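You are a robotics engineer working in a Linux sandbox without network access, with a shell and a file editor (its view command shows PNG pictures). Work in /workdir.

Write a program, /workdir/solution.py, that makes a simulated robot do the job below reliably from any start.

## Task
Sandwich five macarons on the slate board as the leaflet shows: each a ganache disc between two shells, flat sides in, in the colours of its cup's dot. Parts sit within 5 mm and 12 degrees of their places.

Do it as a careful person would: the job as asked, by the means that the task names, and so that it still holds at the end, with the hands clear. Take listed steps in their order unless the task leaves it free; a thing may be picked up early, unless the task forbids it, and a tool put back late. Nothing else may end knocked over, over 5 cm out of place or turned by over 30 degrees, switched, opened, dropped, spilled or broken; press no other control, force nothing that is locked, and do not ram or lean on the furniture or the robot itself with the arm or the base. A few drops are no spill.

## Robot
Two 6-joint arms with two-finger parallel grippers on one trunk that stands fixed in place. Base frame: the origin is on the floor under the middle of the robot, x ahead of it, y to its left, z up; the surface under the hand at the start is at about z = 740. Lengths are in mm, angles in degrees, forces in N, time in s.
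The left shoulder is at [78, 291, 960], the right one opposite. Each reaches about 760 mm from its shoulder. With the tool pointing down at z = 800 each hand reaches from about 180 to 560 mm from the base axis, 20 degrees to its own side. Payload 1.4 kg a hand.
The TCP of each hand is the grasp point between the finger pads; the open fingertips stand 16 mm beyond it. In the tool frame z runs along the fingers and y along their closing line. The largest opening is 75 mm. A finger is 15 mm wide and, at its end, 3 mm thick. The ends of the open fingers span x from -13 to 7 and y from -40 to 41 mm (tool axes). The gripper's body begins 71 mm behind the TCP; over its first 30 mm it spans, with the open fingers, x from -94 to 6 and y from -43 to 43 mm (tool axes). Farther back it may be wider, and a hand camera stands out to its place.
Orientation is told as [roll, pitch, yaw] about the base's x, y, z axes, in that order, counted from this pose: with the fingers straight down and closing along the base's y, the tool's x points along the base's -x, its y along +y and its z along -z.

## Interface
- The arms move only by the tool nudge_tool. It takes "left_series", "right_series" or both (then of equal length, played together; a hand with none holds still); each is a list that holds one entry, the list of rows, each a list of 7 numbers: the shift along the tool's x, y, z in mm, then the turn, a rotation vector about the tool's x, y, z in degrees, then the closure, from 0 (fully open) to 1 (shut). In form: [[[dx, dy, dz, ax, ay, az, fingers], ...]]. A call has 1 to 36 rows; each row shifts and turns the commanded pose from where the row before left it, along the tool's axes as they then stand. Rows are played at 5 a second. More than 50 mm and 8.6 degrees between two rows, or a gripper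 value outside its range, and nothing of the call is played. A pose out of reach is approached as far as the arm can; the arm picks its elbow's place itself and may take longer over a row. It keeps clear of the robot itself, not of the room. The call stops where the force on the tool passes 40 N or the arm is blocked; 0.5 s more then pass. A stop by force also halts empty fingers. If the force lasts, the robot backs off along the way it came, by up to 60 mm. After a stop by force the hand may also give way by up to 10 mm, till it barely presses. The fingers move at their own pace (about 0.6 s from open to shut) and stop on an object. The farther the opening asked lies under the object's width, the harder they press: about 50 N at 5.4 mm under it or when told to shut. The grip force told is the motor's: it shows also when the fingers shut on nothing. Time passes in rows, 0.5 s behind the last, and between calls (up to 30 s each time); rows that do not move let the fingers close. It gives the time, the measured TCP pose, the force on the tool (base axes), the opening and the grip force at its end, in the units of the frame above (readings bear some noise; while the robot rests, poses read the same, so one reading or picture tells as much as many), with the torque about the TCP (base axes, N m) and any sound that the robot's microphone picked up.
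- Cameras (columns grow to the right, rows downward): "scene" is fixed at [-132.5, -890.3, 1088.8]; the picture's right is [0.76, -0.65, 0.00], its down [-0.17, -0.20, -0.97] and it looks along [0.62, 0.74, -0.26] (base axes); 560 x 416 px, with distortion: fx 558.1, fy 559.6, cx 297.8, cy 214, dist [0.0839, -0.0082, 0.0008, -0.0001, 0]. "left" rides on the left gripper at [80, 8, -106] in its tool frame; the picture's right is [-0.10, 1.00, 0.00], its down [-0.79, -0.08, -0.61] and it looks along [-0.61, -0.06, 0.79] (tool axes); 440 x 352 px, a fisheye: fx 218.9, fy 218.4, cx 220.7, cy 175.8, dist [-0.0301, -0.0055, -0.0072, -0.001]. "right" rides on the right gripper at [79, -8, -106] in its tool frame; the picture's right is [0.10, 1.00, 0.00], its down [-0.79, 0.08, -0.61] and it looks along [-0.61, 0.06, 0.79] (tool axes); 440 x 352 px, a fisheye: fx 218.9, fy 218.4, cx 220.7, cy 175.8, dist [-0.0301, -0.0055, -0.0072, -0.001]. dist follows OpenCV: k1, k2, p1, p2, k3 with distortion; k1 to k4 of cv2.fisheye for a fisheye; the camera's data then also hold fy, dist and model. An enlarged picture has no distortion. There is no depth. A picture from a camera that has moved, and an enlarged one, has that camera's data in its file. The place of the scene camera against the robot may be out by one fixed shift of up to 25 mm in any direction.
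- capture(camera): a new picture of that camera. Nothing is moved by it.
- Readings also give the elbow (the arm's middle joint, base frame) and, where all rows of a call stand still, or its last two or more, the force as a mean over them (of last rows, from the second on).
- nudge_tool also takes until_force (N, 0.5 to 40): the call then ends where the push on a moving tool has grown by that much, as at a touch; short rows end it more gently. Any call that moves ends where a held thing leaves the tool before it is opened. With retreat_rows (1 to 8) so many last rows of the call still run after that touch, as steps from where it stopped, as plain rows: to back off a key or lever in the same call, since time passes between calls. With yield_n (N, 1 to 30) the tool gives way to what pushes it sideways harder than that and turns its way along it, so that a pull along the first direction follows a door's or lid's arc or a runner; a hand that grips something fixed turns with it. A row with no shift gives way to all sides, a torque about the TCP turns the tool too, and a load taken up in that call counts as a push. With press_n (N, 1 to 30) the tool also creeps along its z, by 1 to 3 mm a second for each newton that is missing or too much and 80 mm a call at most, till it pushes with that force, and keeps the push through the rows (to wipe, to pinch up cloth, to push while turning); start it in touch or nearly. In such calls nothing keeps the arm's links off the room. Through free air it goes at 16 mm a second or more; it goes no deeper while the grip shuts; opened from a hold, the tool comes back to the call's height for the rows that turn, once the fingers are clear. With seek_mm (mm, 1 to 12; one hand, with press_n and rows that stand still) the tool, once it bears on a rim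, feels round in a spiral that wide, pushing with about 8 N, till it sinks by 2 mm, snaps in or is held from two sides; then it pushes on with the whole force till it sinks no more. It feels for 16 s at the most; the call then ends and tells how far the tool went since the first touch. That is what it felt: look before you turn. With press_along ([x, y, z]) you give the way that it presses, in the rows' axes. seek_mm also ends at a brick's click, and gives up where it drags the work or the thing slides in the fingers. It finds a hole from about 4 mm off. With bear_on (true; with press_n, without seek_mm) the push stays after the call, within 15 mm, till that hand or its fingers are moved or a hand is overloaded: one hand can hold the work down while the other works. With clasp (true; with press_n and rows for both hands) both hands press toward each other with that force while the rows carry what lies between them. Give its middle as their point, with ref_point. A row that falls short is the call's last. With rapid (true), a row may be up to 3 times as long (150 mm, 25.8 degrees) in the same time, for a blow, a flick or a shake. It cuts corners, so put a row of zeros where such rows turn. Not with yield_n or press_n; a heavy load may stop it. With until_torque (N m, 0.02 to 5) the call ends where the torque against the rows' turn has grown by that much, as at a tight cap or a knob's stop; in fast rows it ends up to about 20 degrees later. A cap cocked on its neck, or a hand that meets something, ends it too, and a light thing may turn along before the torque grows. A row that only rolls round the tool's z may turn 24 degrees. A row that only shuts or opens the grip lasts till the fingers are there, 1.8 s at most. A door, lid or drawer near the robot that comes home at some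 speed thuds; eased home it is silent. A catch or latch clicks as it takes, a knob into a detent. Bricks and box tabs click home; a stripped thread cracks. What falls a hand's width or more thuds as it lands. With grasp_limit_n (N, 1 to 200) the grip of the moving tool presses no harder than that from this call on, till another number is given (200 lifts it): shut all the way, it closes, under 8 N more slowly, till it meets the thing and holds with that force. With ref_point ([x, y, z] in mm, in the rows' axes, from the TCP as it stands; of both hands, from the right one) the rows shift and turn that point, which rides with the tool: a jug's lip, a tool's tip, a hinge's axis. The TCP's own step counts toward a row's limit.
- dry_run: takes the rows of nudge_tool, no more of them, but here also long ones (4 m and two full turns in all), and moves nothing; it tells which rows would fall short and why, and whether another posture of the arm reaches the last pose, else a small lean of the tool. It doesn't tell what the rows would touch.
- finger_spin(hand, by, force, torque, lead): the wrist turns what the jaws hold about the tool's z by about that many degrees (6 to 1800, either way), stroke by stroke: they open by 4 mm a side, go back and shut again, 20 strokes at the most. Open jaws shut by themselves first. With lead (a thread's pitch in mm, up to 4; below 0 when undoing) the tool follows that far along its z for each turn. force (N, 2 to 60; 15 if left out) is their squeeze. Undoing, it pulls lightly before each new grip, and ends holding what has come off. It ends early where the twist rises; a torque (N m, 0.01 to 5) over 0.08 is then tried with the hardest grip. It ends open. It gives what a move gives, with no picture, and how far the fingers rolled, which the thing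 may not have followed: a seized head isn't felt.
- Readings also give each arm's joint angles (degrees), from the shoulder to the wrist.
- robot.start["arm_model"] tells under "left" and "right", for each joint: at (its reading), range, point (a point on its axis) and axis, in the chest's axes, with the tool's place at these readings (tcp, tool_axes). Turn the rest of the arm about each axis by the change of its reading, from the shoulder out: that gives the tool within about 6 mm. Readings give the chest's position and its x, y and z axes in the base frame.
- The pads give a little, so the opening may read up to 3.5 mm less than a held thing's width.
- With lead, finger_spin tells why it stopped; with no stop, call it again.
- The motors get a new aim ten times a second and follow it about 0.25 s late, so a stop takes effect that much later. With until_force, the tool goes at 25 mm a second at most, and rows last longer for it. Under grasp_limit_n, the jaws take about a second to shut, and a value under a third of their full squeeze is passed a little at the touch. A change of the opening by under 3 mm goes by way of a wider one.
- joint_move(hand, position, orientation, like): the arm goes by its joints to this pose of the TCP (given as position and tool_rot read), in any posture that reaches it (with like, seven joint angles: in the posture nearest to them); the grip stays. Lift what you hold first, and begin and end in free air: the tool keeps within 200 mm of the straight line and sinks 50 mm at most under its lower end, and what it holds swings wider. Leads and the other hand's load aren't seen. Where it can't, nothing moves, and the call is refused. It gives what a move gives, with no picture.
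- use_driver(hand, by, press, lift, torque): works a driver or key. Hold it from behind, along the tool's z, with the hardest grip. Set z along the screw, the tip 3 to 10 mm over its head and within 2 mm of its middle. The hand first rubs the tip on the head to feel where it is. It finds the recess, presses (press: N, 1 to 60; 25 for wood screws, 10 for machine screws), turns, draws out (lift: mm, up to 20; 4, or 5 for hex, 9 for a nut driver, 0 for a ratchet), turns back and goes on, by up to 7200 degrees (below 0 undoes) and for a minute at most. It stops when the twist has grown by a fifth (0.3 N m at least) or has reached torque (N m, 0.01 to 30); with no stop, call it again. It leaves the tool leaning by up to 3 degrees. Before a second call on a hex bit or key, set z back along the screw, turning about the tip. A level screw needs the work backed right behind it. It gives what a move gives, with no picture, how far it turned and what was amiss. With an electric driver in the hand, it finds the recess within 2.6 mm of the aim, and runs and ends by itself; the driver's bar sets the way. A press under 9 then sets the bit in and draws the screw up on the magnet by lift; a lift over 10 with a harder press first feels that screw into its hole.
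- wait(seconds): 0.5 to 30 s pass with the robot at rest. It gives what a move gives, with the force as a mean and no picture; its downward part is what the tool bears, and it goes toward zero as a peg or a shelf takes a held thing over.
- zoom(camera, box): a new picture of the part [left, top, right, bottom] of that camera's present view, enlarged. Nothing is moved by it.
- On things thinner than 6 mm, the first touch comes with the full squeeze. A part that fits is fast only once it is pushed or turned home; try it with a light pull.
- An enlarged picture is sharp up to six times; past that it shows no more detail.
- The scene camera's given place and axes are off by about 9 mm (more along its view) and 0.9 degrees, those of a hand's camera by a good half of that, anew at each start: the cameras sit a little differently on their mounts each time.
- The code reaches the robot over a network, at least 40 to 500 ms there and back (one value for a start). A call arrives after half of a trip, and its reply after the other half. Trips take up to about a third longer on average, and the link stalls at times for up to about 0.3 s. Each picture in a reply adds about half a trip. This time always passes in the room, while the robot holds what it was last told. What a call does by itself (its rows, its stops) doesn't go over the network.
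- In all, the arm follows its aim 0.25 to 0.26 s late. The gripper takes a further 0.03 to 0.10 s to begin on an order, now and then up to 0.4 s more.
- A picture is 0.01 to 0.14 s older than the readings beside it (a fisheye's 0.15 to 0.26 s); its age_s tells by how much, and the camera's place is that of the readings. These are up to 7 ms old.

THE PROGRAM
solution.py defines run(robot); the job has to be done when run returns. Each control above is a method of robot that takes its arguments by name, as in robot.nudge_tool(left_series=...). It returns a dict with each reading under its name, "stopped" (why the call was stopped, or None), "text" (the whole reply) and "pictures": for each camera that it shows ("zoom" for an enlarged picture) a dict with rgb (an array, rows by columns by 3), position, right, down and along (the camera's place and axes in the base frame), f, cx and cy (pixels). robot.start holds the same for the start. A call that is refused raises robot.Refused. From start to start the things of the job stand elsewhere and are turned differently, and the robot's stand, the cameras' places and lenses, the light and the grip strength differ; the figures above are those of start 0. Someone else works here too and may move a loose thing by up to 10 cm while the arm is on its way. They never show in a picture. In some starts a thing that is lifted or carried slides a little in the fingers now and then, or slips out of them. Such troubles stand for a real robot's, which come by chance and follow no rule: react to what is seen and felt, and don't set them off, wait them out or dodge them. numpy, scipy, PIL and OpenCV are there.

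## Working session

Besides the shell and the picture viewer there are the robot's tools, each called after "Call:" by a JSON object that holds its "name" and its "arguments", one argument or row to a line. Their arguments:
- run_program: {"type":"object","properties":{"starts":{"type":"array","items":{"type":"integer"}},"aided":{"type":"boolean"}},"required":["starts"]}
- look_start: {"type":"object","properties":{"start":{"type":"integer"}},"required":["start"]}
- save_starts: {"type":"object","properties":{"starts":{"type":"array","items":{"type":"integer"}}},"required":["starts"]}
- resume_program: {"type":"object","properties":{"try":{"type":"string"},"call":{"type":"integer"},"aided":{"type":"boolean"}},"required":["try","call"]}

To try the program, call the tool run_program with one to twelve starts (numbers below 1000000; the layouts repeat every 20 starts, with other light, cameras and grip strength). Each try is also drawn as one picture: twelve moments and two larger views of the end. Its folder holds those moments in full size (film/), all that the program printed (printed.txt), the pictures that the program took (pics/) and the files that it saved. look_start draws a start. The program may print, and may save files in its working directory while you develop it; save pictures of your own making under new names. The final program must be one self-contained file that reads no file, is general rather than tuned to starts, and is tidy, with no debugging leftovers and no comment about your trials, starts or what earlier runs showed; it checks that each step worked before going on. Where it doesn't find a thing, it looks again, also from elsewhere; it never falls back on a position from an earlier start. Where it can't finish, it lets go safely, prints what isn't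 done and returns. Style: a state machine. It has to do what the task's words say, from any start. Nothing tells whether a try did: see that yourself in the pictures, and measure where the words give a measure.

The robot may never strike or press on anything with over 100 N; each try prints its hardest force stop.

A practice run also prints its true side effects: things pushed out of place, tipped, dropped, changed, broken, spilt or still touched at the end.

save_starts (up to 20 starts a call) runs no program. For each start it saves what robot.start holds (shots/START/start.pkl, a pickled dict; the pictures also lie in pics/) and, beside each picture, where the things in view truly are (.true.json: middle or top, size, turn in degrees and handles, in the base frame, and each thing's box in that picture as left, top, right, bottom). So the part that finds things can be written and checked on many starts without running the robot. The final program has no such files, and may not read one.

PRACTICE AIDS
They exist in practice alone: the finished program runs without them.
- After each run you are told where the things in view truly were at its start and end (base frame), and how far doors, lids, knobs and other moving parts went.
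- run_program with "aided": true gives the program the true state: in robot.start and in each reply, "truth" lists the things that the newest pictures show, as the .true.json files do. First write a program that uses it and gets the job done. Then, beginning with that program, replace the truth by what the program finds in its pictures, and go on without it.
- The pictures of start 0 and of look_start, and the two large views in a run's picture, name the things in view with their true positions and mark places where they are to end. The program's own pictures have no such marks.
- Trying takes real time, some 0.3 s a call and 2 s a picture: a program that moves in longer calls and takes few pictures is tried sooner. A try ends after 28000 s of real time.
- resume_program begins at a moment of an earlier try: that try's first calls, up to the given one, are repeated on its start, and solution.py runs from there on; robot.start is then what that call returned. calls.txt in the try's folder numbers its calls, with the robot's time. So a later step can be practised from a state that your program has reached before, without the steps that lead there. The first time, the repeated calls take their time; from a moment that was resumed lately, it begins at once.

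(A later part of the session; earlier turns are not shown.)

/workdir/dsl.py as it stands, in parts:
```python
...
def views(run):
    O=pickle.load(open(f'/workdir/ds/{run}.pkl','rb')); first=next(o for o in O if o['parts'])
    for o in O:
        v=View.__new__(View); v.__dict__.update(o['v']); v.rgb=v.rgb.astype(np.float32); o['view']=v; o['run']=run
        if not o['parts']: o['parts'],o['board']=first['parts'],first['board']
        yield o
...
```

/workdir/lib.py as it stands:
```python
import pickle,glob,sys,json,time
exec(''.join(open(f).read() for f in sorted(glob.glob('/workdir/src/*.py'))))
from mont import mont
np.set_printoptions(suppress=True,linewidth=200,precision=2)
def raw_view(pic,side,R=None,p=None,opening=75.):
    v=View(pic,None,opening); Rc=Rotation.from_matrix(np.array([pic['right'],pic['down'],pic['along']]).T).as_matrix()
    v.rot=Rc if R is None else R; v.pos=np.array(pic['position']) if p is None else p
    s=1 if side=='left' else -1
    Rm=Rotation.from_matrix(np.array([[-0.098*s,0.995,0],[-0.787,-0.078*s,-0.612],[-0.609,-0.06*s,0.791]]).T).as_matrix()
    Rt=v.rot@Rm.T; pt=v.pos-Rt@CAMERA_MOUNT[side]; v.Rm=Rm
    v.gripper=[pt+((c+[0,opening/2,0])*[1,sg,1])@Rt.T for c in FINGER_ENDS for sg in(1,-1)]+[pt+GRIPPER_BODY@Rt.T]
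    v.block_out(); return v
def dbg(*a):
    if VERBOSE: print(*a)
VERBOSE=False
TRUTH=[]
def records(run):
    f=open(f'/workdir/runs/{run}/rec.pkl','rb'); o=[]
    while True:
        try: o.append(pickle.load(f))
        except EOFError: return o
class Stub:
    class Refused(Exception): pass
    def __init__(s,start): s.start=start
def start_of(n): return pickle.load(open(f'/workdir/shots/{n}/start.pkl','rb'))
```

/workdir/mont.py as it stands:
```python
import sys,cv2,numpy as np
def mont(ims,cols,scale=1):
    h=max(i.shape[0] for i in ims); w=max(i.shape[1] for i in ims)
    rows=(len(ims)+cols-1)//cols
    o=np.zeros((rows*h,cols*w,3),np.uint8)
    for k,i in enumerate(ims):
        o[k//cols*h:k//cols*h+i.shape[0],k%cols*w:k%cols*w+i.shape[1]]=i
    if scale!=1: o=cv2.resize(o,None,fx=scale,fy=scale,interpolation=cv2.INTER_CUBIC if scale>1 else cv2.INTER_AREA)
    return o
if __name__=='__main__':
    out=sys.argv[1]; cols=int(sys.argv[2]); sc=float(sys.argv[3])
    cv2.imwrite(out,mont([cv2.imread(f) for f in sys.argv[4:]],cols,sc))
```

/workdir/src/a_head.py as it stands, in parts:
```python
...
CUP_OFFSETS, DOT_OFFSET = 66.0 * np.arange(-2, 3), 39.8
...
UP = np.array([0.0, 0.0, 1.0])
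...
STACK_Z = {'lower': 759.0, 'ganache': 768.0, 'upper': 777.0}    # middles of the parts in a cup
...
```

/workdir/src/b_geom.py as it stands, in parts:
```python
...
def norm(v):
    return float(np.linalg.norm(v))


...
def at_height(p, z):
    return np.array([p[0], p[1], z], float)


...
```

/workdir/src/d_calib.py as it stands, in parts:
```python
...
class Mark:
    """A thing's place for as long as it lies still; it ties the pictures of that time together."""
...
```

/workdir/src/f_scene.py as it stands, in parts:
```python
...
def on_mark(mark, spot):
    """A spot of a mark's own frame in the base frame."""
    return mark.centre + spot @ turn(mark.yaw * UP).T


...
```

Call:
{"name": "run_program", "arguments": {
  "starts": [0,6,8,13,3,15],
  "aided": true
}}

```text
start 0: the program ran to its end; ended at 863 s after 598 calls; force stops 0; side effects: none; picture: runs/012_start0/film.png
truly, at the start (base frame, mm): slate board middle [382.0, -238.0, 749.0], turned -107.0 degrees; green shell middle [515.0, 88.0, 749.0], turned 85.0 degrees; chocolate ganache disc middle [464.0, -582.0, 748.0], turned -105.0 degrees; green shell middle [522.0, 156.0, 749.0], turned -95.0 degrees; yellow shell middle [315.0, 108.0, 749.0], turned 85.0 degrees; mango ganache disc middle [401.0, -506.0, 748.0], turned -103.0 degrees; yellow shell middle [322.0, 175.0, 749.0], turned -95.0 degrees; purple shell middle [449.0, 95.0, 749.0], turned 85.0 degrees; vanilla ganache disc middle [399.0, -564.0, 748.0], turned -105.0 degrees; purple shell middle [455.0, 162.0, 749.0], turned -95.0 degrees; brown shell middle [582.0, 82.0, 749.0], turned 85.0 degrees; caramel ganache disc middle [546.0, -535.0, 748.0], turned -105.0 degrees; brown shell middle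 [589.0, 150.0, 749.0], turned -95.0 degrees; blue shell middle [382.0, 101.0, 749.0], turned 85.0 degrees; raspberry ganache disc middle [481.0, -518.0, 748.0], turned -105.0 degrees; blue shell middle [388.0, 169.0, 749.0], turned -95.0 degrees
truly, at the end (base frame, mm): slate board middle [382.0, -238.0, 749.0], turned -107.0 degrees; green shell middle [434.0, -115.0, 759.0], turned 88.0 degrees; chocolate ganache disc middle [434.0, -117.0, 768.0], turned -44.0 degrees; green shell middle [435.0, -116.0, 778.0], turned -126.0 degrees; yellow shell middle [414.0, -178.0, 759.0], turned 45.0 degrees; mango ganache disc middle [415.0, -179.0, 768.0], turned -53.0 degrees; yellow shell middle [415.0, -179.0, 778.0], turned -138.0 degrees; purple shell middle [394.0, -241.0, 759.0], turned 50.0 degrees; vanilla ganache disc middle [399.0, -240.0, 768.0], turned -56.0 degrees; purple shell middle [395.0, -241.0, 778.0], turned -161.0 degrees; brown shell middle [375.0, -305.0, 759.0], turned 74.0 degrees; caramel ganache disc middle [376.0, -305.0, 768.0], turned -80.0 degrees; brown shell middle [589.0, 150.0, 749.0], turned -96.0 degrees; blue shell middle [356.0, -367.0, 759.0], turned 21.0 degrees; raspberry ganache disc middle [355.0, -366.0, 768.0], turned -90.0 degrees; blue shell middle [355.0, -366.0, 778.0], turned -164.0 degrees
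Not done: the brown lower shell is not in its place; the caramel ganache could not be brought there.
Not done: the vanilla ganache is not in its place; the vanilla ganache was lost from sight.
Not done: the caramel ganache is not in its place; the caramel ganache could not be brought there.
Not done: the purple upper shell is not in its place; the vanilla ganache was lost from sight.
Not done: the brown upper shell is not in its place; the caramel ganache could not be brought there.

start 6: the program ran to its end; ended at 909 s after 620 calls; force stops 0; side effects: none; picture: runs/012_start6/film.png
truly, at the start (base frame, mm): slate board middle [322.0, -170.0, 749.0], turned 106.0 degrees; green shell middle [547.0, 89.0, 749.0], turned 94.0 degrees; chocolate ganache disc middle [421.0, -598.0, 748.0], turned -91.0 degrees; green shell middle [543.0, 156.0, 749.0], turned -86.0 degrees; yellow shell middle [347.0, 75.0, 749.0], turned 94.0 degrees; mango ganache disc middle [356.0, -530.0, 748.0], turned -91.0 degrees; yellow shell middle [342.0, 143.0, 749.0], turned -86.0 degrees; purple shell middle [481.0, 84.0, 749.0], turned 94.0 degrees; vanilla ganache disc middle [354.0, -596.0, 748.0], turned -91.0 degrees; purple shell middle [476.0, 152.0, 749.0], turned -86.0 degrees; brown shell middle [614.0, 93.0, 749.0], turned 94.0 degrees; caramel ganache disc middle [486.0, -523.0, 748.0], turned 11.0 degrees; brown shell middle [610.0, 161.0, 749.0], turned -86.0 degrees; blue shell middle [414.0, 80.0, 749.0], turned 94.0 degrees; raspberry ganache disc middle [429.0, -523.0, 748.0], turned 90.0 degrees; blue shell middle [409.0, 147.0, 749.0], turned -86.0 degrees
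truly, at the end (base frame, mm): slate board middle [322.0, -170.0, 749.0], turned 106.0 degrees; green shell middle [346.0, -300.0, 759.0], turned 24.0 degrees; chocolate ganache disc middle [345.0, -300.0, 768.0], turned -51.0 degrees; green shell middle [347.0, -301.0, 778.0], turned -149.0 degrees; yellow shell middle [328.0, -237.0, 759.0], turned 70.0 degrees; mango ganache disc middle [327.0, -238.0, 768.0], turned -23.0 degrees; yellow shell middle [329.0, -238.0, 778.0], turned -131.0 degrees; purple shell middle [309.0, -169.0, 761.0], turned 29.0 degrees; vanilla ganache disc middle [355.0, -596.0, 748.0], turned -91.0 degrees; purple shell middle [476.0, 152.0, 749.0], turned -86.0 degrees; brown shell middle [292.0, -110.0, 759.0], turned 39.0 degrees; caramel ganache disc middle [291.0, -110.0, 768.0], turned 81.0 degrees; brown shell middle [610.0, 161.0, 749.0], turned -86.0 degrees; blue shell middle [273.0, -47.0, 759.0], turned 51.0 degrees; raspberry ganache disc middle [273.0, -47.0, 768.0], turned -170.0 degrees; blue shell middle [274.0, -47.0, 778.0], turned -137.0 degrees
Not done: the brown lower shell is not in its place; the brown lower shell was lost from sight.
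Not done: the vanilla ganache is not in its place; the vanilla ganache could not be brought there.
Not done: the caramel ganache is not in its place; the brown lower shell was lost from sight.
Not done: the yellow upper shell is not in its place; the yellow upper shell was lost from sight.
Not done: the purple upper shell is not in its place; the vanilla ganache could not be brought there.
Not done: the brown upper shell is not in its place; the brown lower shell was lost from sight.

start 8: the program ran to its end; ended at 536 s after 446 calls; force stops 0; side effects: none; picture: runs/012_start8/film.png
truly, at the start (base frame, mm): slate board middle [312.0, -147.0, 749.0], turned -71.0 degrees; green shell middle [467.0, 145.0, 749.0], turned 83.0 degrees; chocolate ganache disc middle [297.0, -542.0, 748.0], turned -90.0 degrees; green shell middle [476.0, 212.0, 749.0], turned -97.0 degrees; yellow shell middle [268.0, 170.0, 749.0], turned 83.0 degrees; mango ganache disc middle [228.0, -490.0, 748.0], turned -94.0 degrees; yellow shell middle [276.0, 237.0, 749.0], turned -97.0 degrees; purple shell middle [401.0, 153.0, 749.0], turned 83.0 degrees; vanilla ganache disc middle [230.0, -542.0, 748.0], turned -90.0 degrees; purple shell middle [409.0, 221.0, 749.0], turned -97.0 degrees; brown shell middle [534.0, 136.0, 749.0], turned 83.0 degrees; caramel ganache disc middle [364.0, -476.0, 748.0], turned -90.0 degrees; brown shell middle [542.0, 204.0, 749.0], turned -97.0 degrees; blue shell middle [334.0, 161.0, 749.0], turned 83.0 degrees; raspberry ganache disc middle [297.0, -476.0, 748.0], turned -90.0 degrees; blue shell middle [343.0, 229.0, 749.0], turned -97.0 degrees
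truly, at the end (base frame, mm): slate board middle [312.0, -147.0, 749.0], turned -71.0 degrees; green shell middle [283.0, -18.0, 759.0], turned 21.0 degrees; chocolate ganache disc middle [280.0, -18.0, 768.0], turned 11.0 degrees; green shell middle [282.0, -17.0, 778.0], turned -140.0 degrees; yellow shell middle [298.0, -85.0, 761.0], turned 58.0 degrees; mango ganache disc middle [228.0, -490.0, 748.0], turned -94.0 degrees; yellow shell middle [277.0, 238.0, 749.0], turned -97.0 degrees; purple shell middle [325.0, -143.0, 759.0], turned 46.0 degrees; vanilla ganache disc middle [325.0, -143.0, 768.0], turned 23.0 degrees; purple shell middle [324.0, -143.0, 778.0], turned -143.0 degrees; brown shell middle [342.0, -202.0, 761.0], turned 22.0 degrees; caramel ganache disc middle [364.0, -476.0, 748.0], turned -90.0 degrees; brown shell middle [543.0, 204.0, 749.0], turned -97.0 degrees; blue shell middle [366.0, -268.0, 759.0], turned 26.0 degrees; raspberry ganache disc middle [367.0, -271.0, 769.0], turned -49.0 degrees; blue shell middle [366.0, -271.0, 778.0], turned -161.0 degrees
Not done: the yellow lower shell is not in its place; the yellow lower shell could not be brought there.
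Not done: the brown lower shell is not in its place; the brown lower shell could not be brought there.
Not done: the mango ganache is not in its place; the yellow lower shell could not be brought there.
Not done: the caramel ganache is not in its place; the brown lower shell could not be brought there.
Not done: the yellow upper shell is not in its place; the yellow lower shell could not be brought there.
Not done: the brown upper shell is not in its place; the brown lower shell could not be brought there.

start 13: the program ran to its end; ended at 703 s after 447 calls; force stops 0; side effects: none; picture: runs/012_start13/film.png
truly, at the start (base frame, mm): slate board middle [339.0, -118.0, 749.0], turned -87.0 degrees; green shell middle [418.0, 216.0, 749.0], turned 86.0 degrees; chocolate ganache disc middle [424.0, -485.0, 748.0], turned -93.0 degrees; green shell middle [422.0, 301.0, 749.0], turned 63.0 degrees; yellow shell middle [218.0, 229.0, 749.0], turned 86.0 degrees; mango ganache disc middle [361.0, -415.0, 748.0], turned -93.0 degrees; yellow shell middle [222.0, 297.0, 749.0], turned -94.0 degrees; purple shell middle [351.0, 221.0, 749.0], turned 86.0 degrees; vanilla ganache disc middle [357.0, -481.0, 748.0], turned -93.0 degrees; purple shell middle [356.0, 288.0, 749.0], turned -94.0 degrees; brown shell middle [485.0, 212.0, 749.0], turned 86.0 degrees; caramel ganache disc middle [494.0, -422.0, 748.0], turned -93.0 degrees; brown shell middle [490.0, 280.0, 749.0], turned -94.0 degrees; blue shell middle [285.0, 225.0, 749.0], turned 86.0 degrees; raspberry ganache disc middle [428.0, -419.0, 748.0], turned -93.0 degrees; blue shell middle [289.0, 293.0, 749.0], turned -94.0 degrees
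truly, at the end (base frame, mm): slate board middle [339.0, -118.0, 749.0], turned -87.0 degrees; green shell middle [345.0, 14.0, 759.0], turned 55.0 degrees; chocolate ganache disc middle [345.0, 13.0, 768.0], turned -17.0 degrees; green shell middle [344.0, 14.0, 778.0], turned 23.0 degrees; yellow shell middle [348.0, -52.0, 759.0], turned 46.0 degrees; mango ganache disc middle [348.0, -51.0, 768.0], turned -31.0 degrees; yellow shell middle [348.0, -52.0, 778.0], turned 157.0 degrees; purple shell middle [352.0, -118.0, 759.0], turned 42.0 degrees; vanilla ganache disc middle [352.0, -117.0, 768.0], turned -29.0 degrees; purple shell middle [352.0, -118.0, 778.0], turned -146.0 degrees; brown shell middle [356.0, -183.0, 759.0], turned 26.0 degrees; caramel ganache disc middle [354.0, -183.0, 768.0], turned -56.0 degrees; brown shell middle [490.0, 273.0, 749.0], turned -94.0 degrees; blue shell middle [359.0, -249.0, 759.0], turned 28.0 degrees; raspberry ganache disc middle [359.0, -249.0, 768.0], turned -66.0 degrees; blue shell middle [358.0, -250.0, 778.0], turned 116.0 degrees
Not done: the brown lower shell is not in its place; the caramel ganache could not be brought there.
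Not done: the caramel ganache is not in its place; the caramel ganache could not be brought there.
Not done: the brown upper shell is not in its place; the caramel ganache could not be brought there.

start 3: the program ran to its end; ended at 881 s after 525 calls; force stops 0; side effects: none; picture: runs/012_start3/film.png
truly, at the start (base frame, mm): slate board middle [432.0, -184.0, 749.0], turned 83.0 degrees; green shell middle [617.0, 113.0, 749.0], turned 99.0 degrees; chocolate ganache disc middle [448.0, -533.0, 748.0], turned -101.0 degrees; green shell middle [607.0, 180.0, 749.0], turned -81.0 degrees; yellow shell middle [418.0, 83.0, 749.0], turned 99.0 degrees; mango ganache disc middle [394.0, -456.0, 748.0], turned -101.0 degrees; yellow shell middle [408.0, 150.0, 749.0], turned -81.0 degrees; purple shell middle [551.0, 103.0, 749.0], turned 99.0 degrees; vanilla ganache disc middle [382.0, -521.0, 748.0], turned -101.0 degrees; purple shell middle [540.0, 170.0, 749.0], turned -81.0 degrees; brown shell middle [683.0, 123.0, 749.0], turned 99.0 degrees; caramel ganache disc middle [526.0, -480.0, 748.0], turned -101.0 degrees; brown shell middle [673.0, 190.0, 749.0], turned -81.0 degrees; blue shell middle [484.0, 93.0, 749.0], turned 99.0 degrees; raspberry ganache disc middle [467.0, -479.0, 748.0], turned 78.0 degrees; blue shell middle [459.0, 170.0, 749.0], turned 96.0 degrees
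truly, at the end (base frame, mm): slate board middle [432.0, -184.0, 749.0], turned 83.0 degrees; green shell middle [404.0, -314.0, 759.0], turned 38.0 degrees; chocolate ganache disc middle [403.0, -314.0, 768.0], turned -73.0 degrees; green shell middle [403.0, -314.0, 778.0], turned -147.0 degrees; yellow shell middle [407.0, -243.0, 761.0], turned 39.0 degrees; mango ganache disc middle [394.0, -456.0, 748.0], turned -101.0 degrees; yellow shell middle [409.0, 151.0, 749.0], turned -81.0 degrees; purple shell middle [419.0, -183.0, 759.0], turned 96.0 degrees; vanilla ganache disc middle [420.0, -182.0, 768.0], turned -49.0 degrees; purple shell middle [419.0, -183.0, 778.0], turned -124.0 degrees; brown shell middle [426.0, -117.0, 759.0], turned 66.0 degrees; caramel ganache disc middle [426.0, -117.0, 768.0], turned -53.0 degrees; brown shell middle [674.0, 191.0, 749.0], turned -81.0 degrees; blue shell middle [431.0, -58.0, 761.0], turned 101.0 degrees; raspberry ganache disc middle [467.0, -479.0, 748.0], turned 78.0 degrees; blue shell middle [461.0, 171.0, 749.0], turned 96.0 degrees
Not done: the yellow lower shell is not in its place; the yellow lower shell could not be brought there.
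Not done: the brown lower shell is not in its place; the caramel ganache was lost from sight.
Not done: the blue lower shell is not in its place; the blue lower shell could not be brought there.
Not done: the mango ganache is not in its place; the yellow lower shell could not be brought there.
Not done: the caramel ganache is not in its place; the caramel ganache was lost from sight.
Not done: the raspberry ganache is not in its place; the blue lower shell could not be brought there.
Not done: the yellow upper shell is not in its place; the yellow lower shell could not be brought there.
Not done: the brown upper shell is not in its place; the caramel ganache was lost from sight.
Not done: the blue upper shell is not in its place; the blue lower shell could not be brought there.

start 15: the program ran to its end; ended at 695 s after 452 calls; force stops 0; side effects: none; picture: runs/012_start15/film.png
truly, at the start (base frame, mm): slate board middle [474.0, -255.0, 749.0], turned -91.0 degrees; green shell middle [602.0, 44.0, 749.0], turned 92.0 degrees; chocolate ganache disc middle [512.0, -638.0, 748.0], turned -92.0 degrees; green shell middle [600.0, 112.0, 749.0], turned -88.0 degrees; yellow shell middle [402.0, 37.0, 749.0], turned 92.0 degrees; mango ganache disc middle [453.0, -554.0, 748.0], turned 163.0 degrees; yellow shell middle [399.0, 105.0, 749.0], turned -88.0 degrees; purple shell middle [536.0, 42.0, 749.0], turned 92.0 degrees; vanilla ganache disc middle [445.0, -636.0, 748.0], turned -92.0 degrees; purple shell middle [533.0, 110.0, 749.0], turned -88.0 degrees; brown shell middle [669.0, 47.0, 749.0], turned 92.0 degrees; caramel ganache disc middle [581.0, -575.0, 748.0], turned -92.0 degrees; brown shell middle [667.0, 115.0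, 749.0], turned -88.0 degrees; blue shell middle [469.0, 39.0, 749.0], turned 92.0 degrees; raspberry ganache disc middle [515.0, -572.0, 748.0], turned -92.0 degrees; blue shell middle [466.0, 107.0, 749.0], turned -88.0 degrees
truly, at the end (base frame, mm): slate board middle [475.0, -255.0, 749.0], turned -91.0 degrees; green shell middle [601.0, 46.0, 749.0], turned 93.0 degrees; chocolate ganache disc middle [512.0, -638.0, 748.0], turned -92.0 degrees; green shell middle [600.0, 112.0, 749.0], turned -88.0 degrees; yellow shell middle [480.0, -191.0, 761.0], turned 56.0 degrees; mango ganache disc middle [453.0, -554.0, 748.0], turned 163.0 degrees; yellow shell middle [399.0, 105.0, 749.0], turned -88.0 degrees; purple shell middle [488.0, -255.0, 759.0], turned 59.0 degrees; vanilla ganache disc middle [489.0, -254.0, 768.0], turned -44.0 degrees; purple shell middle [488.0, -255.0, 778.0], turned -145.0 degrees; brown shell middle [669.0, 47.0, 749.0], turned 92.0 degrees; caramel ganache disc middle [581.0, -575.0, 748.0], turned -92.0 degrees; brown shell middle [667.0, 115.0, 749.0], turned -88.0 degrees; blue shell middle [484.0, -387.0, 759.0], turned 39.0 degrees; raspberry ganache disc middle [485.0, -384.0, 768.0], turned -73.0 degrees; blue shell middle [483.0, -386.0, 778.0], turned -146.0 degrees
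Not done: the green lower shell is not in its place; the green lower shell could not be aimed at its cup.
Not done: the yellow lower shell is not in its place; the yellow lower shell could not be brought there.
Not done: the brown lower shell is not in its place; the brown lower shell could not be brought there.
Not done: the chocolate ganache is not in its place; the green lower shell could not be aimed at its cup.
Not done: the mango ganache is not in its place; the yellow lower shell could not be brought there.
Not done: the caramel ganache is not in its place; the brown lower shell could not be brought there.
Not done: the green upper shell is not in its place; the green lower shell could not be aimed at its cup.
Not done: the yellow upper shell is not in its place; the yellow lower shell could not be brought there.
Not done: the brown upper shell is not in its place; the brown lower shell could not be brought there.
```

```bash
cd /workdir && cp -r src old/src012 && for s in 0 6 8 13 3 15; do echo "--- $s"; tail -1 runs/012_start$s/log.txt; grep -E "^==" runs/012_start$s/log.txt | awk '{k=$3 substr($4,1,1); if(k!=p){printf "\n%s:",k; p=k}; printf " %s",substr($2,1,3) ($2~/SEEK/?substr($2,6,1):"")}' | cut -c1-200; echo; done
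```

```text
--- 0
real 1011.4666745662689 cpu 82.370931071 ended Tue Dec 22 23:45:39 2026

None: SUR CHO
greenl: APP GRA CAR AIM SET REL CHE CHO
yellowl: APP GRA CAR AIM SET REL CHE CHO
bluel: APP GRA CAR AIM SET REL CHE CHO
purplel: APP GRA CAR AIM SET SET REL CHE CHO
brownl: APP GRA CAR AIM SET REL CHE CHO APP GRA CAR AIM SET REL CHE CHO
chocolateg: APP GRA CAR AIM SET REL CHE CHO
mangog: APP GRA CAR AIM SET REL CHE CHO
vanillag: APP GRA CAR AIM SET REL CHE CHO
caramelg: APP GRA CAR AIM SET REL CHE SEEP CHO APP SEEP CHO APP SEEP CHO APP SEEP CHO APP SEEP CHO APP SEEP CHO APP SEEP CHO APP SEEP CHO APP SEEP CHO APP SEEP CHO CHO
raspberryg: APP GRA CAR AIM SET REL CHE CHO
yellowu: APP GRA CAR AIM SET SET REL CHE CHO
blueu: APP GRA CAR AIM SET REL CHE CHO
greenu: APP GRA CAR AIM SET SET SET SET REL CHE CHO
purpleu: APP GRA CAR AIM SET REL CHE CHO APP GRA CAR AIM SET REL CHE SEEP CHO APP SEEP CHO APP SEEP CHO APP SEEP CHO APP SEEP CHO APP SEEP CHO APP SEEP CHO APP SEEP CHO APP SEEP CHO CHO INS
greenu: CHE CHO INS
yellowu: CHE CHO INS
vanillag: CHE SEEP CHO INS
brownl: CHE SEEP CHO INS
blueu: CHE CHO INS WIN

--- 6
real 1032.8252589702606 cpu 85.683269971 ended Tue Dec 22 23:45:56 2026

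None: SUR CHO
bluel: APP GRA CAR AIM SET REL CHE CHO
purplel: APP GRA CAR AIM SET SET SET REL CHE CHO APP GRA SEEP CHO APP GRA CAR AIM SET REL CHE CHO APP CHE CHO
yellowl: APP GRA CAR AIM SET REL CHE CHO
brownl: APP GRA CAR AIM SET SET REL CHE SEEP CHO APP GRA SEEP CHO APP SEEP CHO APP CHE CHO
greenl: APP GRA CAR AIM SET REL CHE CHO APP GRA CAR AIM SET REL CHE CHO
chocolateg: APP GRA CAR AIM SET REL CHE CHO
mangog: APP GRA CAR AIM SET REL CHE CHO
vanillag: APP SEEP CHO APP SEEP CHO APP SEEP CHO APP SEEP CHO APP SEEP CHO APP SEEP CHO APP SEEP CHO APP SEEP CHO APP SEEP CHO APP SEEP CHO CHO
raspberryg: APP GRA CAR AIM SET REL CHE CHO
caramelg: APP GRA CAR AIM SET REL CHE SEEP CHO APP SEEP CHO APP SEEP CHO APP SEEP CHO APP SEEP CHO APP SEEP CHO APP SEEP CHO APP SEEP CHO
blueu: APP GRA CAR AIM SET REL CHE CHO
yellowu: APP GRA CAR AIM SET REL CHE CHO
greenu: APP GRA CAR AIM SET REL CHE CHO APP GRA CAR AIM SET REL CHE CHO INS CHE SEEP CHO APP CHE CHO INS
yellowu: CHE SEEP CHO APP SEEP CHO APP SEEP CHO INS
purplel: CHE CHO INS
brownl: CHE SEEP CHO INS
blueu: CHE CHO INS WIN

--- 8
real 691.1224358081818 cpu 55.61282894599999 ended Tue Dec 22 23:39:50 2026

None: SUR CHO
purplel: APP GRA CAR AIM SET SET REL CHE CHO
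greenl: APP GRA CAR AIM SET SET REL CHE CHO APP GRA CAR AIM SET REL CHE CHO
yellowl: APP GRA CAR AIM SET SET SET REL CHE SEEP CHO APP SEEP CHO APP SEEP CHO APP SEEP CHO APP SEEP CHO APP SEEP CHO APP SEEP CHO APP SEEP CHO APP SEEP CHO APP SEEP CHO CHO
bluel: APP GRA CAR AIM SET REL CHE CHO
brownl: APP GRA CAR AIM SET SET REL CHE SEEP CHO APP SEEP CHO APP SEEP CHO APP SEEP CHO APP SEEP CHO APP SEEP CHO APP SEEP CHO APP SEEP CHO APP SEEP CHO APP SEEP CHO CHO
chocolateg: APP GRA CAR AIM SET REL CHE CHO
raspberryg: APP GRA CAR AIM SET REL CHE CHO
vanillag: APP GRA CAR AIM SET REL CHE CHO APP GRA CAR AIM SET SET SET REL CHE CHO
greenu: APP GRA CAR AIM SEEB CAR AIM SET REL CHE CHO
purpleu: APP GRA CAR AIM SET REL CHE CHO
blueu: APP GRA CAR AIM SET REL CHE CHO APP GRA CAR AIM SET SET REL CHE CHO INS
greenu: CHE CHO INS
purpleu: CHE CHO INS
blueu: CHE CHO INS WIN

--- 13
real 796.5748424530029 cpu 62.183127333 ended Tue Dec 22 23:41:33 2026

None: SUR CHO
greenl: APP GRA CAR AIM SET REL CHE CHO
purplel: APP SEEP CHO APP GRA CAR AIM SET REL CHE CHO
brownl: APP GRA CAR AIM SET REL CHE CHO
bluel: APP GRA CAR AIM SET REL CHE CHO
yellowl: APP GRA CAR AIM SET SET SET REL CHE CHO
chocolateg: APP GRA CAR AIM SET REL CHE CHO
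mangog: APP GRA CAR AIM SET REL CHE CHO
vanillag: APP GRA CAR AIM SET REL CHE CHO
caramelg: APP GRA CAR AIM SET REL CHE SEEP CHO APP SEEP CHO APP SEEP CHO APP SEEP CHO APP SEEP CHO APP SEEP CHO APP SEEP CHO APP SEEP CHO APP SEEP CHO APP SEEP CHO CHO
raspberryg: APP GRA CAR AIM SET REL CHE CHO
greenu: APP GRA CAR SEEP CHO APP GRA CAR SEEP CHO APP GRA CAR AIM SET REL CHE SEEP CHO APP CHE CHO
purpleu: APP GRA CAR AIM SET REL CHE CHO
blueu: APP GRA CAR AIM SET REL CHE CHO APP GRA CAR AIM SET SET REL CHE CHO
yellowu: APP GRA CAR AIM SET SET REL CHE SEEP CHO APP CHE CHO INS
greenu: CHE CHO INS
yellowu: CHE CHO INS
purpleu: CHE CHO INS
brownl: CHE SEEP CHO INS
blueu: CHE CHO INS WIN

--- 3
real 979.2646405696869 cpu 86.579795968 ended Tue Dec 22 23:44:38 2026

None: SUR CHO
bluel: APP GRA CAR AIM SET SET REL CHE CHO APP GRA CAR AIM SET SET SET REL CHE SEEP CHO APP SEEP CHO APP SEEP CHO APP SEEP CHO APP SEEP CHO APP SEEP CHO APP SEEP CHO APP SEEP CHO APP SEEP CHO CHO
yellowl: APP GRA CAR SEEP CHO APP SEEP CHO APP SEEP CHO APP SEEP CHO APP SEEP CHO APP SEEP CHO APP SEEP CHO APP SEEP CHO APP SEEP CHO APP SEEP CHO CHO
purplel: APP GRA CHO APP GRA CAR AIM SET REL CHE CHO APP GRA CAR AIM SET REL CHE CHO
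greenl: APP GRA CAR AIM SET REL CHE CHO APP GRA CAR AIM SET REL CHE CHO
brownl: APP GRA CAR AIM SET SET REL CHE SEEP CHO APP CHE CHO
chocolateg: APP GRA CAR AIM SET REL CHE CHO
vanillag: APP GRA CAR AIM SET REL CHE CHO
caramelg: APP GRA CAR AIM SET REL CHE SEEP CHO APP SEEP CHO
purpleu: APP GRA CAR AIM SET REL CHE CHO APP GRA CAR AIM SET REL CHE CHO
greenu: APP GRA CAR AIM SET REL CHE CHO APP GRA CAR AIM SET REL CHE CHO INS CHE CHO INS
purpleu: CHE SEEP CHO APP CHE CHO INS
brownl: CHE SEEP CHO INS WIN

--- 15
real 828.7026660442352 cpu 116.181386166 ended Tue Dec 22 23:42:07 2026

None: SUR SUR CHO
yellowl: APP GRA CAR AIM SET SET SET SET REL CHE SEEP CHO APP SEEP CHO APP SEEP CHO APP SEEP CHO APP SEEP CHO APP SEEP CHO APP SEEP CHO APP SEEP CHO APP SEEP CHO APP SEEP CHO CHO
bluel: APP GRA CAR AIM SET SET REL CHE CHO
purplel: APP GRA CAR AIM SET SET REL CHE SEEP CHO APP SEEP CHO APP SEEP CHO APP CHE CHO
greenl: APP SEEP CHO APP SEEP CHO APP SEEP CHO APP SEEP CHO APP SEEP CHO APP SEEP CHO APP GRA CAR AIM SEEB TUR CAR AIM SET REL CHE CHO
brownl: APP SEEP CHO APP SEEP CHO APP SEEP CHO APP SEEP CHO APP SEEP CHO APP SEEP CHO APP SEEP CHO APP SEEP CHO APP SEEP CHO APP SEEP CHO CHO
vanillag: APP GRA CAR AIM SET REL CHE CHO
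raspberryg: APP GRA CAR AIM SET REL CHE CHO
blueu: APP SEEP CHO APP GRA CAR AIM SET SET REL CHE CHO
purpleu: APP SEEP CHO APP SEEP CHO APP GRA CAR AIM SET REL CHE CHO APP GRA CAR AIM SET REL CHE CHO INS CHE CHO INS
blueu: CHE CHO INS WIN
```

```bash
cd /workdir && (python3 replay.py 012_start0 012_start6 012_start8 > /tmp/r1.txt 2>&1 & python3 replay.py 012_start13 012_start3 012_start15 > /tmp/r2.txt 2>&1; wait); cat /tmp/r1.txt /tmp/r2.txt; for s in 0 6 8 13 3; do echo "-- $s"; grep -E "^==|  rests|  check" runs/012_start$s/log.txt | awk '/^==/{k=$3 substr($4,1,1); next} /rests/{r=$0; sub(/ *rests/,"",r); next} {sub(/ *check/,""); gsub(/array|'"'"'TRUE'"'"',|[()]/,""); print k, r, "|", $0; r=""}' | sed -E 's/ +/ /g; s/\] -?[0-9]\.[0-9]+ /] /; s/by grip/g/; s/True//' | cut -c1-130 | head -22; done
```

```text
diverged NameError("name 'true_offset' is not defined")
012_start0 29 59 599
diverged NameError("name 'true_offset' is not defined")
012_start6 29 59 621
diverged NameError("name 'true_offset' is not defined")
012_start8 30 63 447
diverged NameError("name 'true_offset' is not defined")
012_start13 29 59 448
diverged NameError("name 'true_offset' is not defined")
012_start3 30 64 526
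diverged NameError("name 'true_offset' is not defined")
012_start15 82 179 453
-- 0
greenl [-0.3 -0.8 -0.1] g [-0.7 0.1 0.4]  | [-0.4 -0.5 -0.2] [-2.5, 1.7, 1. ], 176
yellowl [-0.5 -0.6 0.3] g [-2.1 -1.4 2.1]  | [-0.8 -1.1 -0. ] [-2.2, -1.2, 1. ], 176
bluel [0.7 0.6 0.5] g [-0.5 0.8 1.6]  | [-0.7 1.1 0.3] [-2.3, 2.2, 1. ], 177
purplel [-1.6 0. 1. ] g [-1. -0. 0.8]  | [-2.8 -0.5 0.2] [-4.9, -0.1, 2. ], 173
brownl [ 0.1 -0.1 -0. ] g [ 0.1 -0.4 -0.1]  | [-0.9 -0.4 -0.1] [-2.6, 0.1, 1. ], 177
chocolateg [-0.3 0.2 -0. ] g [ 0.6 0. -0.5]  | [-0.2 -0. -0.1] [-1.5, -0.3, 0. ], 0
mangog [-0.2 -0.5 0. ] g [ 0.2 -0.6 -0.2]  | [-0.1 -1.3 0. ] [-1.2, -1.2, 0. ], 0
vanillag [-0.8 0. 1.4] g [1.4 0.6 1.6]  | [1.4 0.5 1. ] [2.1, 0.9, 1. ], 5
raspberryg [-0.8 0.6 -0.3] g [ 0. 0.4 -1.2]  | [-1.2 1.1 -0.4] [-2.3, 2.2, 1. ], 1
yellowu [ 0.2 -0.4 -0.1] g [ 0.1 -0.3 -0. ]  | [ 1. -0.8 0.1] [ 0.8, -0.2, 1. ], 0
blueu [ 0.8 0.5 -0.5] g [ 0.5 0.4 -0.5]  | [-0.6 1. -0.2] [-1.3, 2.2, 1. ], 0
greenu [ 1.3 -0.3 -0.4] g [ 1.3 -0.1 -0.4]  | [ 2.1 -1.1 -0.1] [ 1.5, -0.3, 1. ], 0
greenu [-0.7 -0.3 0. ] g [-0.7 -0.3 -0.8]  | [ 2.1 -0.6 -0. ] [ 1.5, -0.3, 1. ], 0
yellowu | [ 1.7 -0.8 0.2] [ 0.8, -0.2, 1. ], 0
blueu | [-1.1 1. 0. ] [-1.3, 2.2, 1. ], 0
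-- 6
bluel [-0.6 -1.2 0.3] g [-0.8 -0.3 1.1]  | [-0.8 -0.1 0.2] [-0.6, 0.8, 1. ], 179
purplel [-1.1 0.4 0.6] g [-1.2 0.6 0.7]  | [-2.4 2.6 0. ] [-2. , 3.7, 1. ], 173
purplel [ 0.3 1.6 -0.6] g [ 0.4 0.9 -1.5]  | [-0.9 3.4 -0.8] [-1. , 4.7, 2. ], 172
purplel | [ 0.3 1.8 -2.3] [-1. , 4.7, 2. ], 172
yellowl [0.4 1.3 0.6] g [-1.1 0.4 2.3]  | [-0.7 0.7 0.5] [-0.2, 0.2, 1. ], 178
brownl [ 0. -1.5 0.1] g [-0.1 -0.4 0.5]  | [-0.5 1.2 -2.7] [-1.8, 4.3, 1. ], 173
greenl [0.4 1.2 0.8] g [-2.6 0.3 3.5]  | [-1.5 0.7 0.6] [-1.4, 0.6, 1. ], 176
chocolateg [-0.2 -0.1 -0.3] g [ 0.1 0.1 -0.6]  | [-1.1 0.3 -0.4] [-0.4, 0.6, 0. ], 0
mangog [-1.5 -0.6 0. ] g [-0.8 0. -0.5]  | [-1.7 -0.4 -0. ] [-1.2, -0.8, 1. ], 0
raspberryg [-0.2 0.9 -0.1] g [-0.3 1.1 -0.3]  | [-0.8 0.7 0. ] [ 0.4, -0.2, 1. ], 0
blueu [ 0. -0.7 -0. ] g [ 0.6 -1. -0.6]  | [ 0.1 -1.2 0.1] [ 1.4, -0.2, 1. ], 0
yellowu [ 0.7 -0.7 -0.2] g [ 0.4 -0.8 -0.9]  | [ 1.3 -0.5 -0. ] [ 1.8, -0.8, 1. ], 0
greenu [ 0.6 -0.4 -0.1] g [ 0.4 -0.3 -0.5]  | [ 1.1 -0.4 0.1] [ 1.6, -0.4, 1. ], 0
greenu | [ 0.4 -0.5 0.8] [ 1.6, -0.4, 1. ], 0
purplel | [ 0.2 2. -2.7] [-0. , 4.7, 2. ], 173
blueu | [ 0.1 -1. 0.1] [ 1.4, -0.2, 1. ], 0
-- 8
purplel [-0.3 0.5 0.6] g [-0.3 0.6 0.7]  | [-0.7 1.4 -0.2] [-2.8, 2.6, 1. ], 174
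greenl [-0.5 1.2 0.6] g [-0.7 1.5 0.9]  | [-1.9 4.3 0.3] [-1.8, 3.8, 2. ], 172
greenl [ 0.3 -0.3 0. ] g [ 0.3 -0.3 2. ]  | [-1. -0. -0.] [-1.8, -1.2, 1. ], 176
bluel [ 0.8 -0.4 -0.2] g [-0.4 -0.4 0.6]  | [-0.3 -0.1 -0.2] [-2.7, -1.6, 1. ], 178
chocolateg [-0.9 1.1 -0.5] g [-0.4 1.8 -1.4]  | [-1.7 1.1 -0.6] [-1.8, -0.2, 0. ], 0
raspberryg [ 0.1 -0.2 -0.5] g [ 0.2 -0.1 -0.5]  | [ 0.6 -0.3 -0.6] [-1.7, -1.6, 0. ], 0
vanillag [ 0.9 -0.1 0.6] g [ 0.7 -0.5 0.1]  | [0.2 4.3 1.2] [1.2, 4.6, 1. ], 1
vanillag [-0.2 -0.5 0.7] g [-0.1 -0.3 0.4]  | [-0.3 -0.7 1.2] [ 0.2, -0.4, 0. ], 0
greenu [-0.4 -0.5 -0. ] g [-0.5 -0.4 -0.1]  | [-0.9 0.6 0.3] [0.2, 0.8, 1. ], 0
purpleu [ 0.6 -0.2 -0.1] g [ 0.4 -0.2 -0.2]  | [-0. 0.2 0. ] [-0.8, -0.4, 1. ], 0
blueu [ 1.4 0.8 -0.6] g [ 1.9 0.9 -1. ]  | [ 0.5 -2.5 -0.4] [-1.7, -3.6, 1. ], 1
greenu | [-1.1 0.9 0.4] [0.2, 0.8, 1. ], 0
purpleu | [-0.2 0.8 0.2] [-0.8, -0.4, 1. ], 0
blueu | [ 0.1 -2.4 -0.2] [-1.7, -3.6, 1. ], 1
-- 13
greenl [-0.2 0.3 0. ] g [-1. 0.9 0.7]  | [-0.3 0.2 -0. ] [-1.6, 1.5, 1. ], 177
purplel [0.6 0.4 0.3] g [0.2 1. 1.1]  | [0.1 0.7 0.2] [-1.5, 1.3, 1. ], 177
brownl [-0.2 -0. -0. ] g [ 0.8 -1.5 -0.1]  | [0. 0.1 0.1] [-0.9, 0.2, 1. ], 178
bluel [ 0.4 -0.2 0.3] g [-0.9 -0.2 1.2]  | [-0.7 0.1 0.1] [-2.4, 0.1, 1. ], 178
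yellowl [ 0. -0.7 0.7] g [-0.1 -0.6 0.8]  | [-1. 0.1 0.7] [-2. , 0.4, 0. ], 179
chocolateg [-0.1 -0.6 -0.1] g [-0.1 -0.4 -0.3]  | [-0.5 -0.5 -0.1] [-1.6, -1.5, 0. ], 0
mangog [-0.6 0.6 -0. ] g [-0.5 0.7 -0.1]  | [-0.8 0.7 -0. ] [-2. , 0.4, 0. ], 0
vanillag [-0.5 0.1 0.3] g [-0.8 -0.1 0.6]  | [-0.2 0.4 0.6] [-0.5, 0.3, 0. ], 0
raspberryg [-1.7 -0.1 -0.3] g [-1.4 -0.1 -0.6]  | [-1.9 -0.1 -0.3] [-3.4, -0.9, 0. ], 0
greenu [-0.6 -0.9 -0.2] g [-0.1 -0.3 -0.8]  | [-0.8 0.3 0.3] [-1.6, -0.5, 1. ], 0
purpleu [-0.5 -0.3 -0.1] g [-0. -1. -1.]  | [ 0.4 -1.2 0.2] [-0.5, -0.7, 1. ], 0
blueu [ 0.3 -0.6 -0.2] g [ 0.9 -0.5 -0.7]  | [ 0.3 -0.2 0.1] [-1.4, -0.9, 1. ], 0
yellowu [-0.5 0.2 0. ] g [-0.5 0.2 0.2]  | [-0.7 -0.1 0.4] [-1. , -0.6, 1. ], 0
greenu | [-0.7 -0.1 0.5] [-1.6, -0.5, 1. ], 0
yellowu | [-0.9 -0.5 0.7] [-1. , -0.6, 1. ], 0
purpleu | [ 0.2 -0.3 0.1] [-0.5, -0.7, 1. ], 0
blueu | [-0.1 -0.2 0.3] [-1.4, -0.9, 1. ], 0
-- 3
bluel [1.1 0.8 0.4] g [1.2 0.9 0.4]  | [2. 5.1 0.1] [0.3, 5.3, 2. ], 171
purplel [0.1 0.5 0.8] g [-2. -0.2 3.1]  | [-2.6 -0.3 0.5] [-2.6, -0.6, 1. ], 175
greenl [ 1.2 -0.7 0.5] g [ 0.4 -0.6 1.3]  | [ 0.4 -0.4 0.5] [ 1.5, -0.6, 0. ], 179
brownl [ 0.3 -1.1 0.1] g [0.8 0. 0.2]  | [-1.6 1. -0.1] [-2.6, -0.2, 1. ], 177
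chocolateg [-0.3 0.1 -0.3] g [-0.1 0.1 -0.4]  | [-0.2 -0. -0.3] [ 0.5, -0.6, 0. ], 0
vanillag [ 0.9 -0.1 0.5] g [ 0.9 -0.1 0.6]  | [ 0.4 -0.2 0.6] [ 1.4, -0.6, 0. ], 0
purpleu [ 0.7 0.3 -0.4] g [ 0.6 0.4 -0.6]  | [ 0.8 0. -0.4] [ 0.4, -0.6, 1. ], 0
greenu [ 0.1 0.1 -0.2] g [ 0.4 0.1 -0.6]  | [ 0.3 -0.3 0.1] [ 0.5, -0.6, 1. ], 0
greenu | [-0. -0.3 0.3] [ 0.5, -0.6, 1. ], 0
purpleu | [ 0.8 -0.1 -0.1] [ 0.4, -0.6, 1. ], 0
```

```bash
cd /workdir && echo "def true_offset(p): return ''" >> lib.py && (python3 replay.py 012_start0 012_start6 012_start8 > /tmp/r1.txt 2>&1 & python3 replay.py 012_start13 012_start3 012_start15 > /tmp/r2.txt 2>&1; wait); cat /tmp/r1.txt /tmp/r2.txt
cat > t24.py <<'E'
from dsl import *
np.set_printoptions(precision=1)
for run in sys.argv[1:]:
    print(run); last=None
    for o in views(run):
        if o['caller'] not in('set_down','check') or o['target'] is None: continue
        k,n,c,_=o['parts'][o['target']]
        T=[t for t in o['truth'] if t['name'].startswith(n)]; B=[t for t in o['truth'] if 'slate' in t['name']]
        if not B or not T: continue
        M=Mark(at_height(B[0]['centre'],0),B[0]['yaw']); off=CUP_OFFSETS[o['target']%5]
        pl=on_mark(M,np.array([off,13.5,STACK_Z[k]])); t=min(T,key=lambda t:norm(t['centre']-pl))
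        y=o['pose'][1][:,1]; f=np.cross(y,UP); d=t['centre']-pl
        s='(%4.1f %4.1f %d t%d)'%(d@f,d@y,d[2],min(t['tilt'],180-t['tilt']))
        if o['caller']=='set_down': last=(last or '')+s
        elif last: print(o['n'],o['side'][0],n[:4],k[0],last,'->',s); last=None
E
python3 t24.py 012_start6 012_start8 012_start3 012_start15 012_start0
```

```text
diverged AssertionError((157, 'nudge_tool', 'zoom'))
012_start0 58 157 599
diverged AssertionError((268, 'nudge_tool', 'zoom'))
012_start6 93 268 621
diverged AssertionError((240, 'zoom', 'capture'))
012_start8 92 240 447
diverged AssertionError((252, 'zoom', 'capture'))
012_start13 92 252 448
diverged AssertionError((116, 'zoom', 'capture'))
012_start3 48 116 526
diverged AssertionError((208, 'zoom', 'nudge_tool'))
012_start15 91 208 453
012_start6
59 l blue l (-1.0 -0.4 2 t1) -> (-1.0 -0.4 1 t1)
87 l purp l (-0.7  0.3 4 t1)(-0.7  0.3 4 t1)(-5.1  0.3 4 t1) -> (-4.2 -0.1 1 t7)
116 l purp l (-4.2  2.1 3 t7) -> (-4.7  1.2 2 t8)
139 r yell l (-0.1  0.3 3 t1) -> (-0.1  0.2 1 t2)
165 l brow l (-1.0  0.8 4 t1)(-4.6  0.4 4 t1) -> (-4.6  0.4 1 t7)
209 l gree l (-143.7 358.2 -10 t1) -> (-143.8 358.1 -10 t0)
229 r gree l (-1.4  0.6 4 t2) -> (-1.4  0.6 1 t4)
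249 r choc g (-0.4  0.6 0 t0) -> (-0.4  0.6 0 t0)
012_start8
63 l purp l ( 0.5 -0.0 3 t0)(-3.7 -1.0 3 t0) -> (-3.7 -1.0 1 t6)
87 l gree l ( 0.5 -1.3 3 t0)(-4.9  1.3 4 t1) -> (-4.1  0.7 2 t8)
108 r gree l (-2.2 -0.8 4 t11) -> (-2.1  0.6 1 t4)
136 r yell l (-0.7 -0.4 5 t1)(-4.3  0.0 5 t1)(-8.5 -0.2 5 t1) -> (-7.1 -0.1 2 t11)
195 r blue l (-2.9 -1.3 2 t0) -> (-2.9 -1.3 1 t2)
220 l brow l (-0.6 -1.1 5 t0)(-5.6 -1.7 5 t1) -> (-5.6 -1.7 2 t8)
012_start3
64 l blue l (-1.5 -0.9 4 t1)(-4.2  0.7 4 t1) -> (-3.4  4.1 2 t9)
93 r blue l (-2.3 -0.5 4 t11)(-2.3 -0.5 4 t11)(-3.4 -2.2 5 t9) -> (-6.7 -3.6 2 t10)
012_start15
114 r yell l ( 1.4 -0.1 5 t1)( 1.4 -0.1 5 t2)(-0.8 -0.5 5 t3)(-16.4 -0.4 5 t16) -> (-8.8  0.7 2 t13)
179 r blue l ( 0.7  0.4 2 t1)(-2.4  0.8 2 t1) -> (-2.4  0.8 1 t2)
203 r purp l (-1.7 -1.6 4 t1)(-4.6 -0.2 4 t1) -> (-5.5 -0.1 1 t7)
012_start0
59 l gree l (-3.7 -0.0 3 t1) -> (-2.9 -0.7 1 t4)
79 r yell l (-3.4 -0.0 3 t1) -> (-2.5 -0.4 1 t4)
98 r blue l (-2.7  1.6 3 t1) -> (-2.7  1.6 1 t3)
120 r purp l (-1.9  0.3 4 t1)(-4.8  0.8 4 t1) -> (-4.8  0.8 2 t7)
140 l brow l (-206.5 348.6 -10 t0) -> (-206.3 348.7 -10 t0)
```

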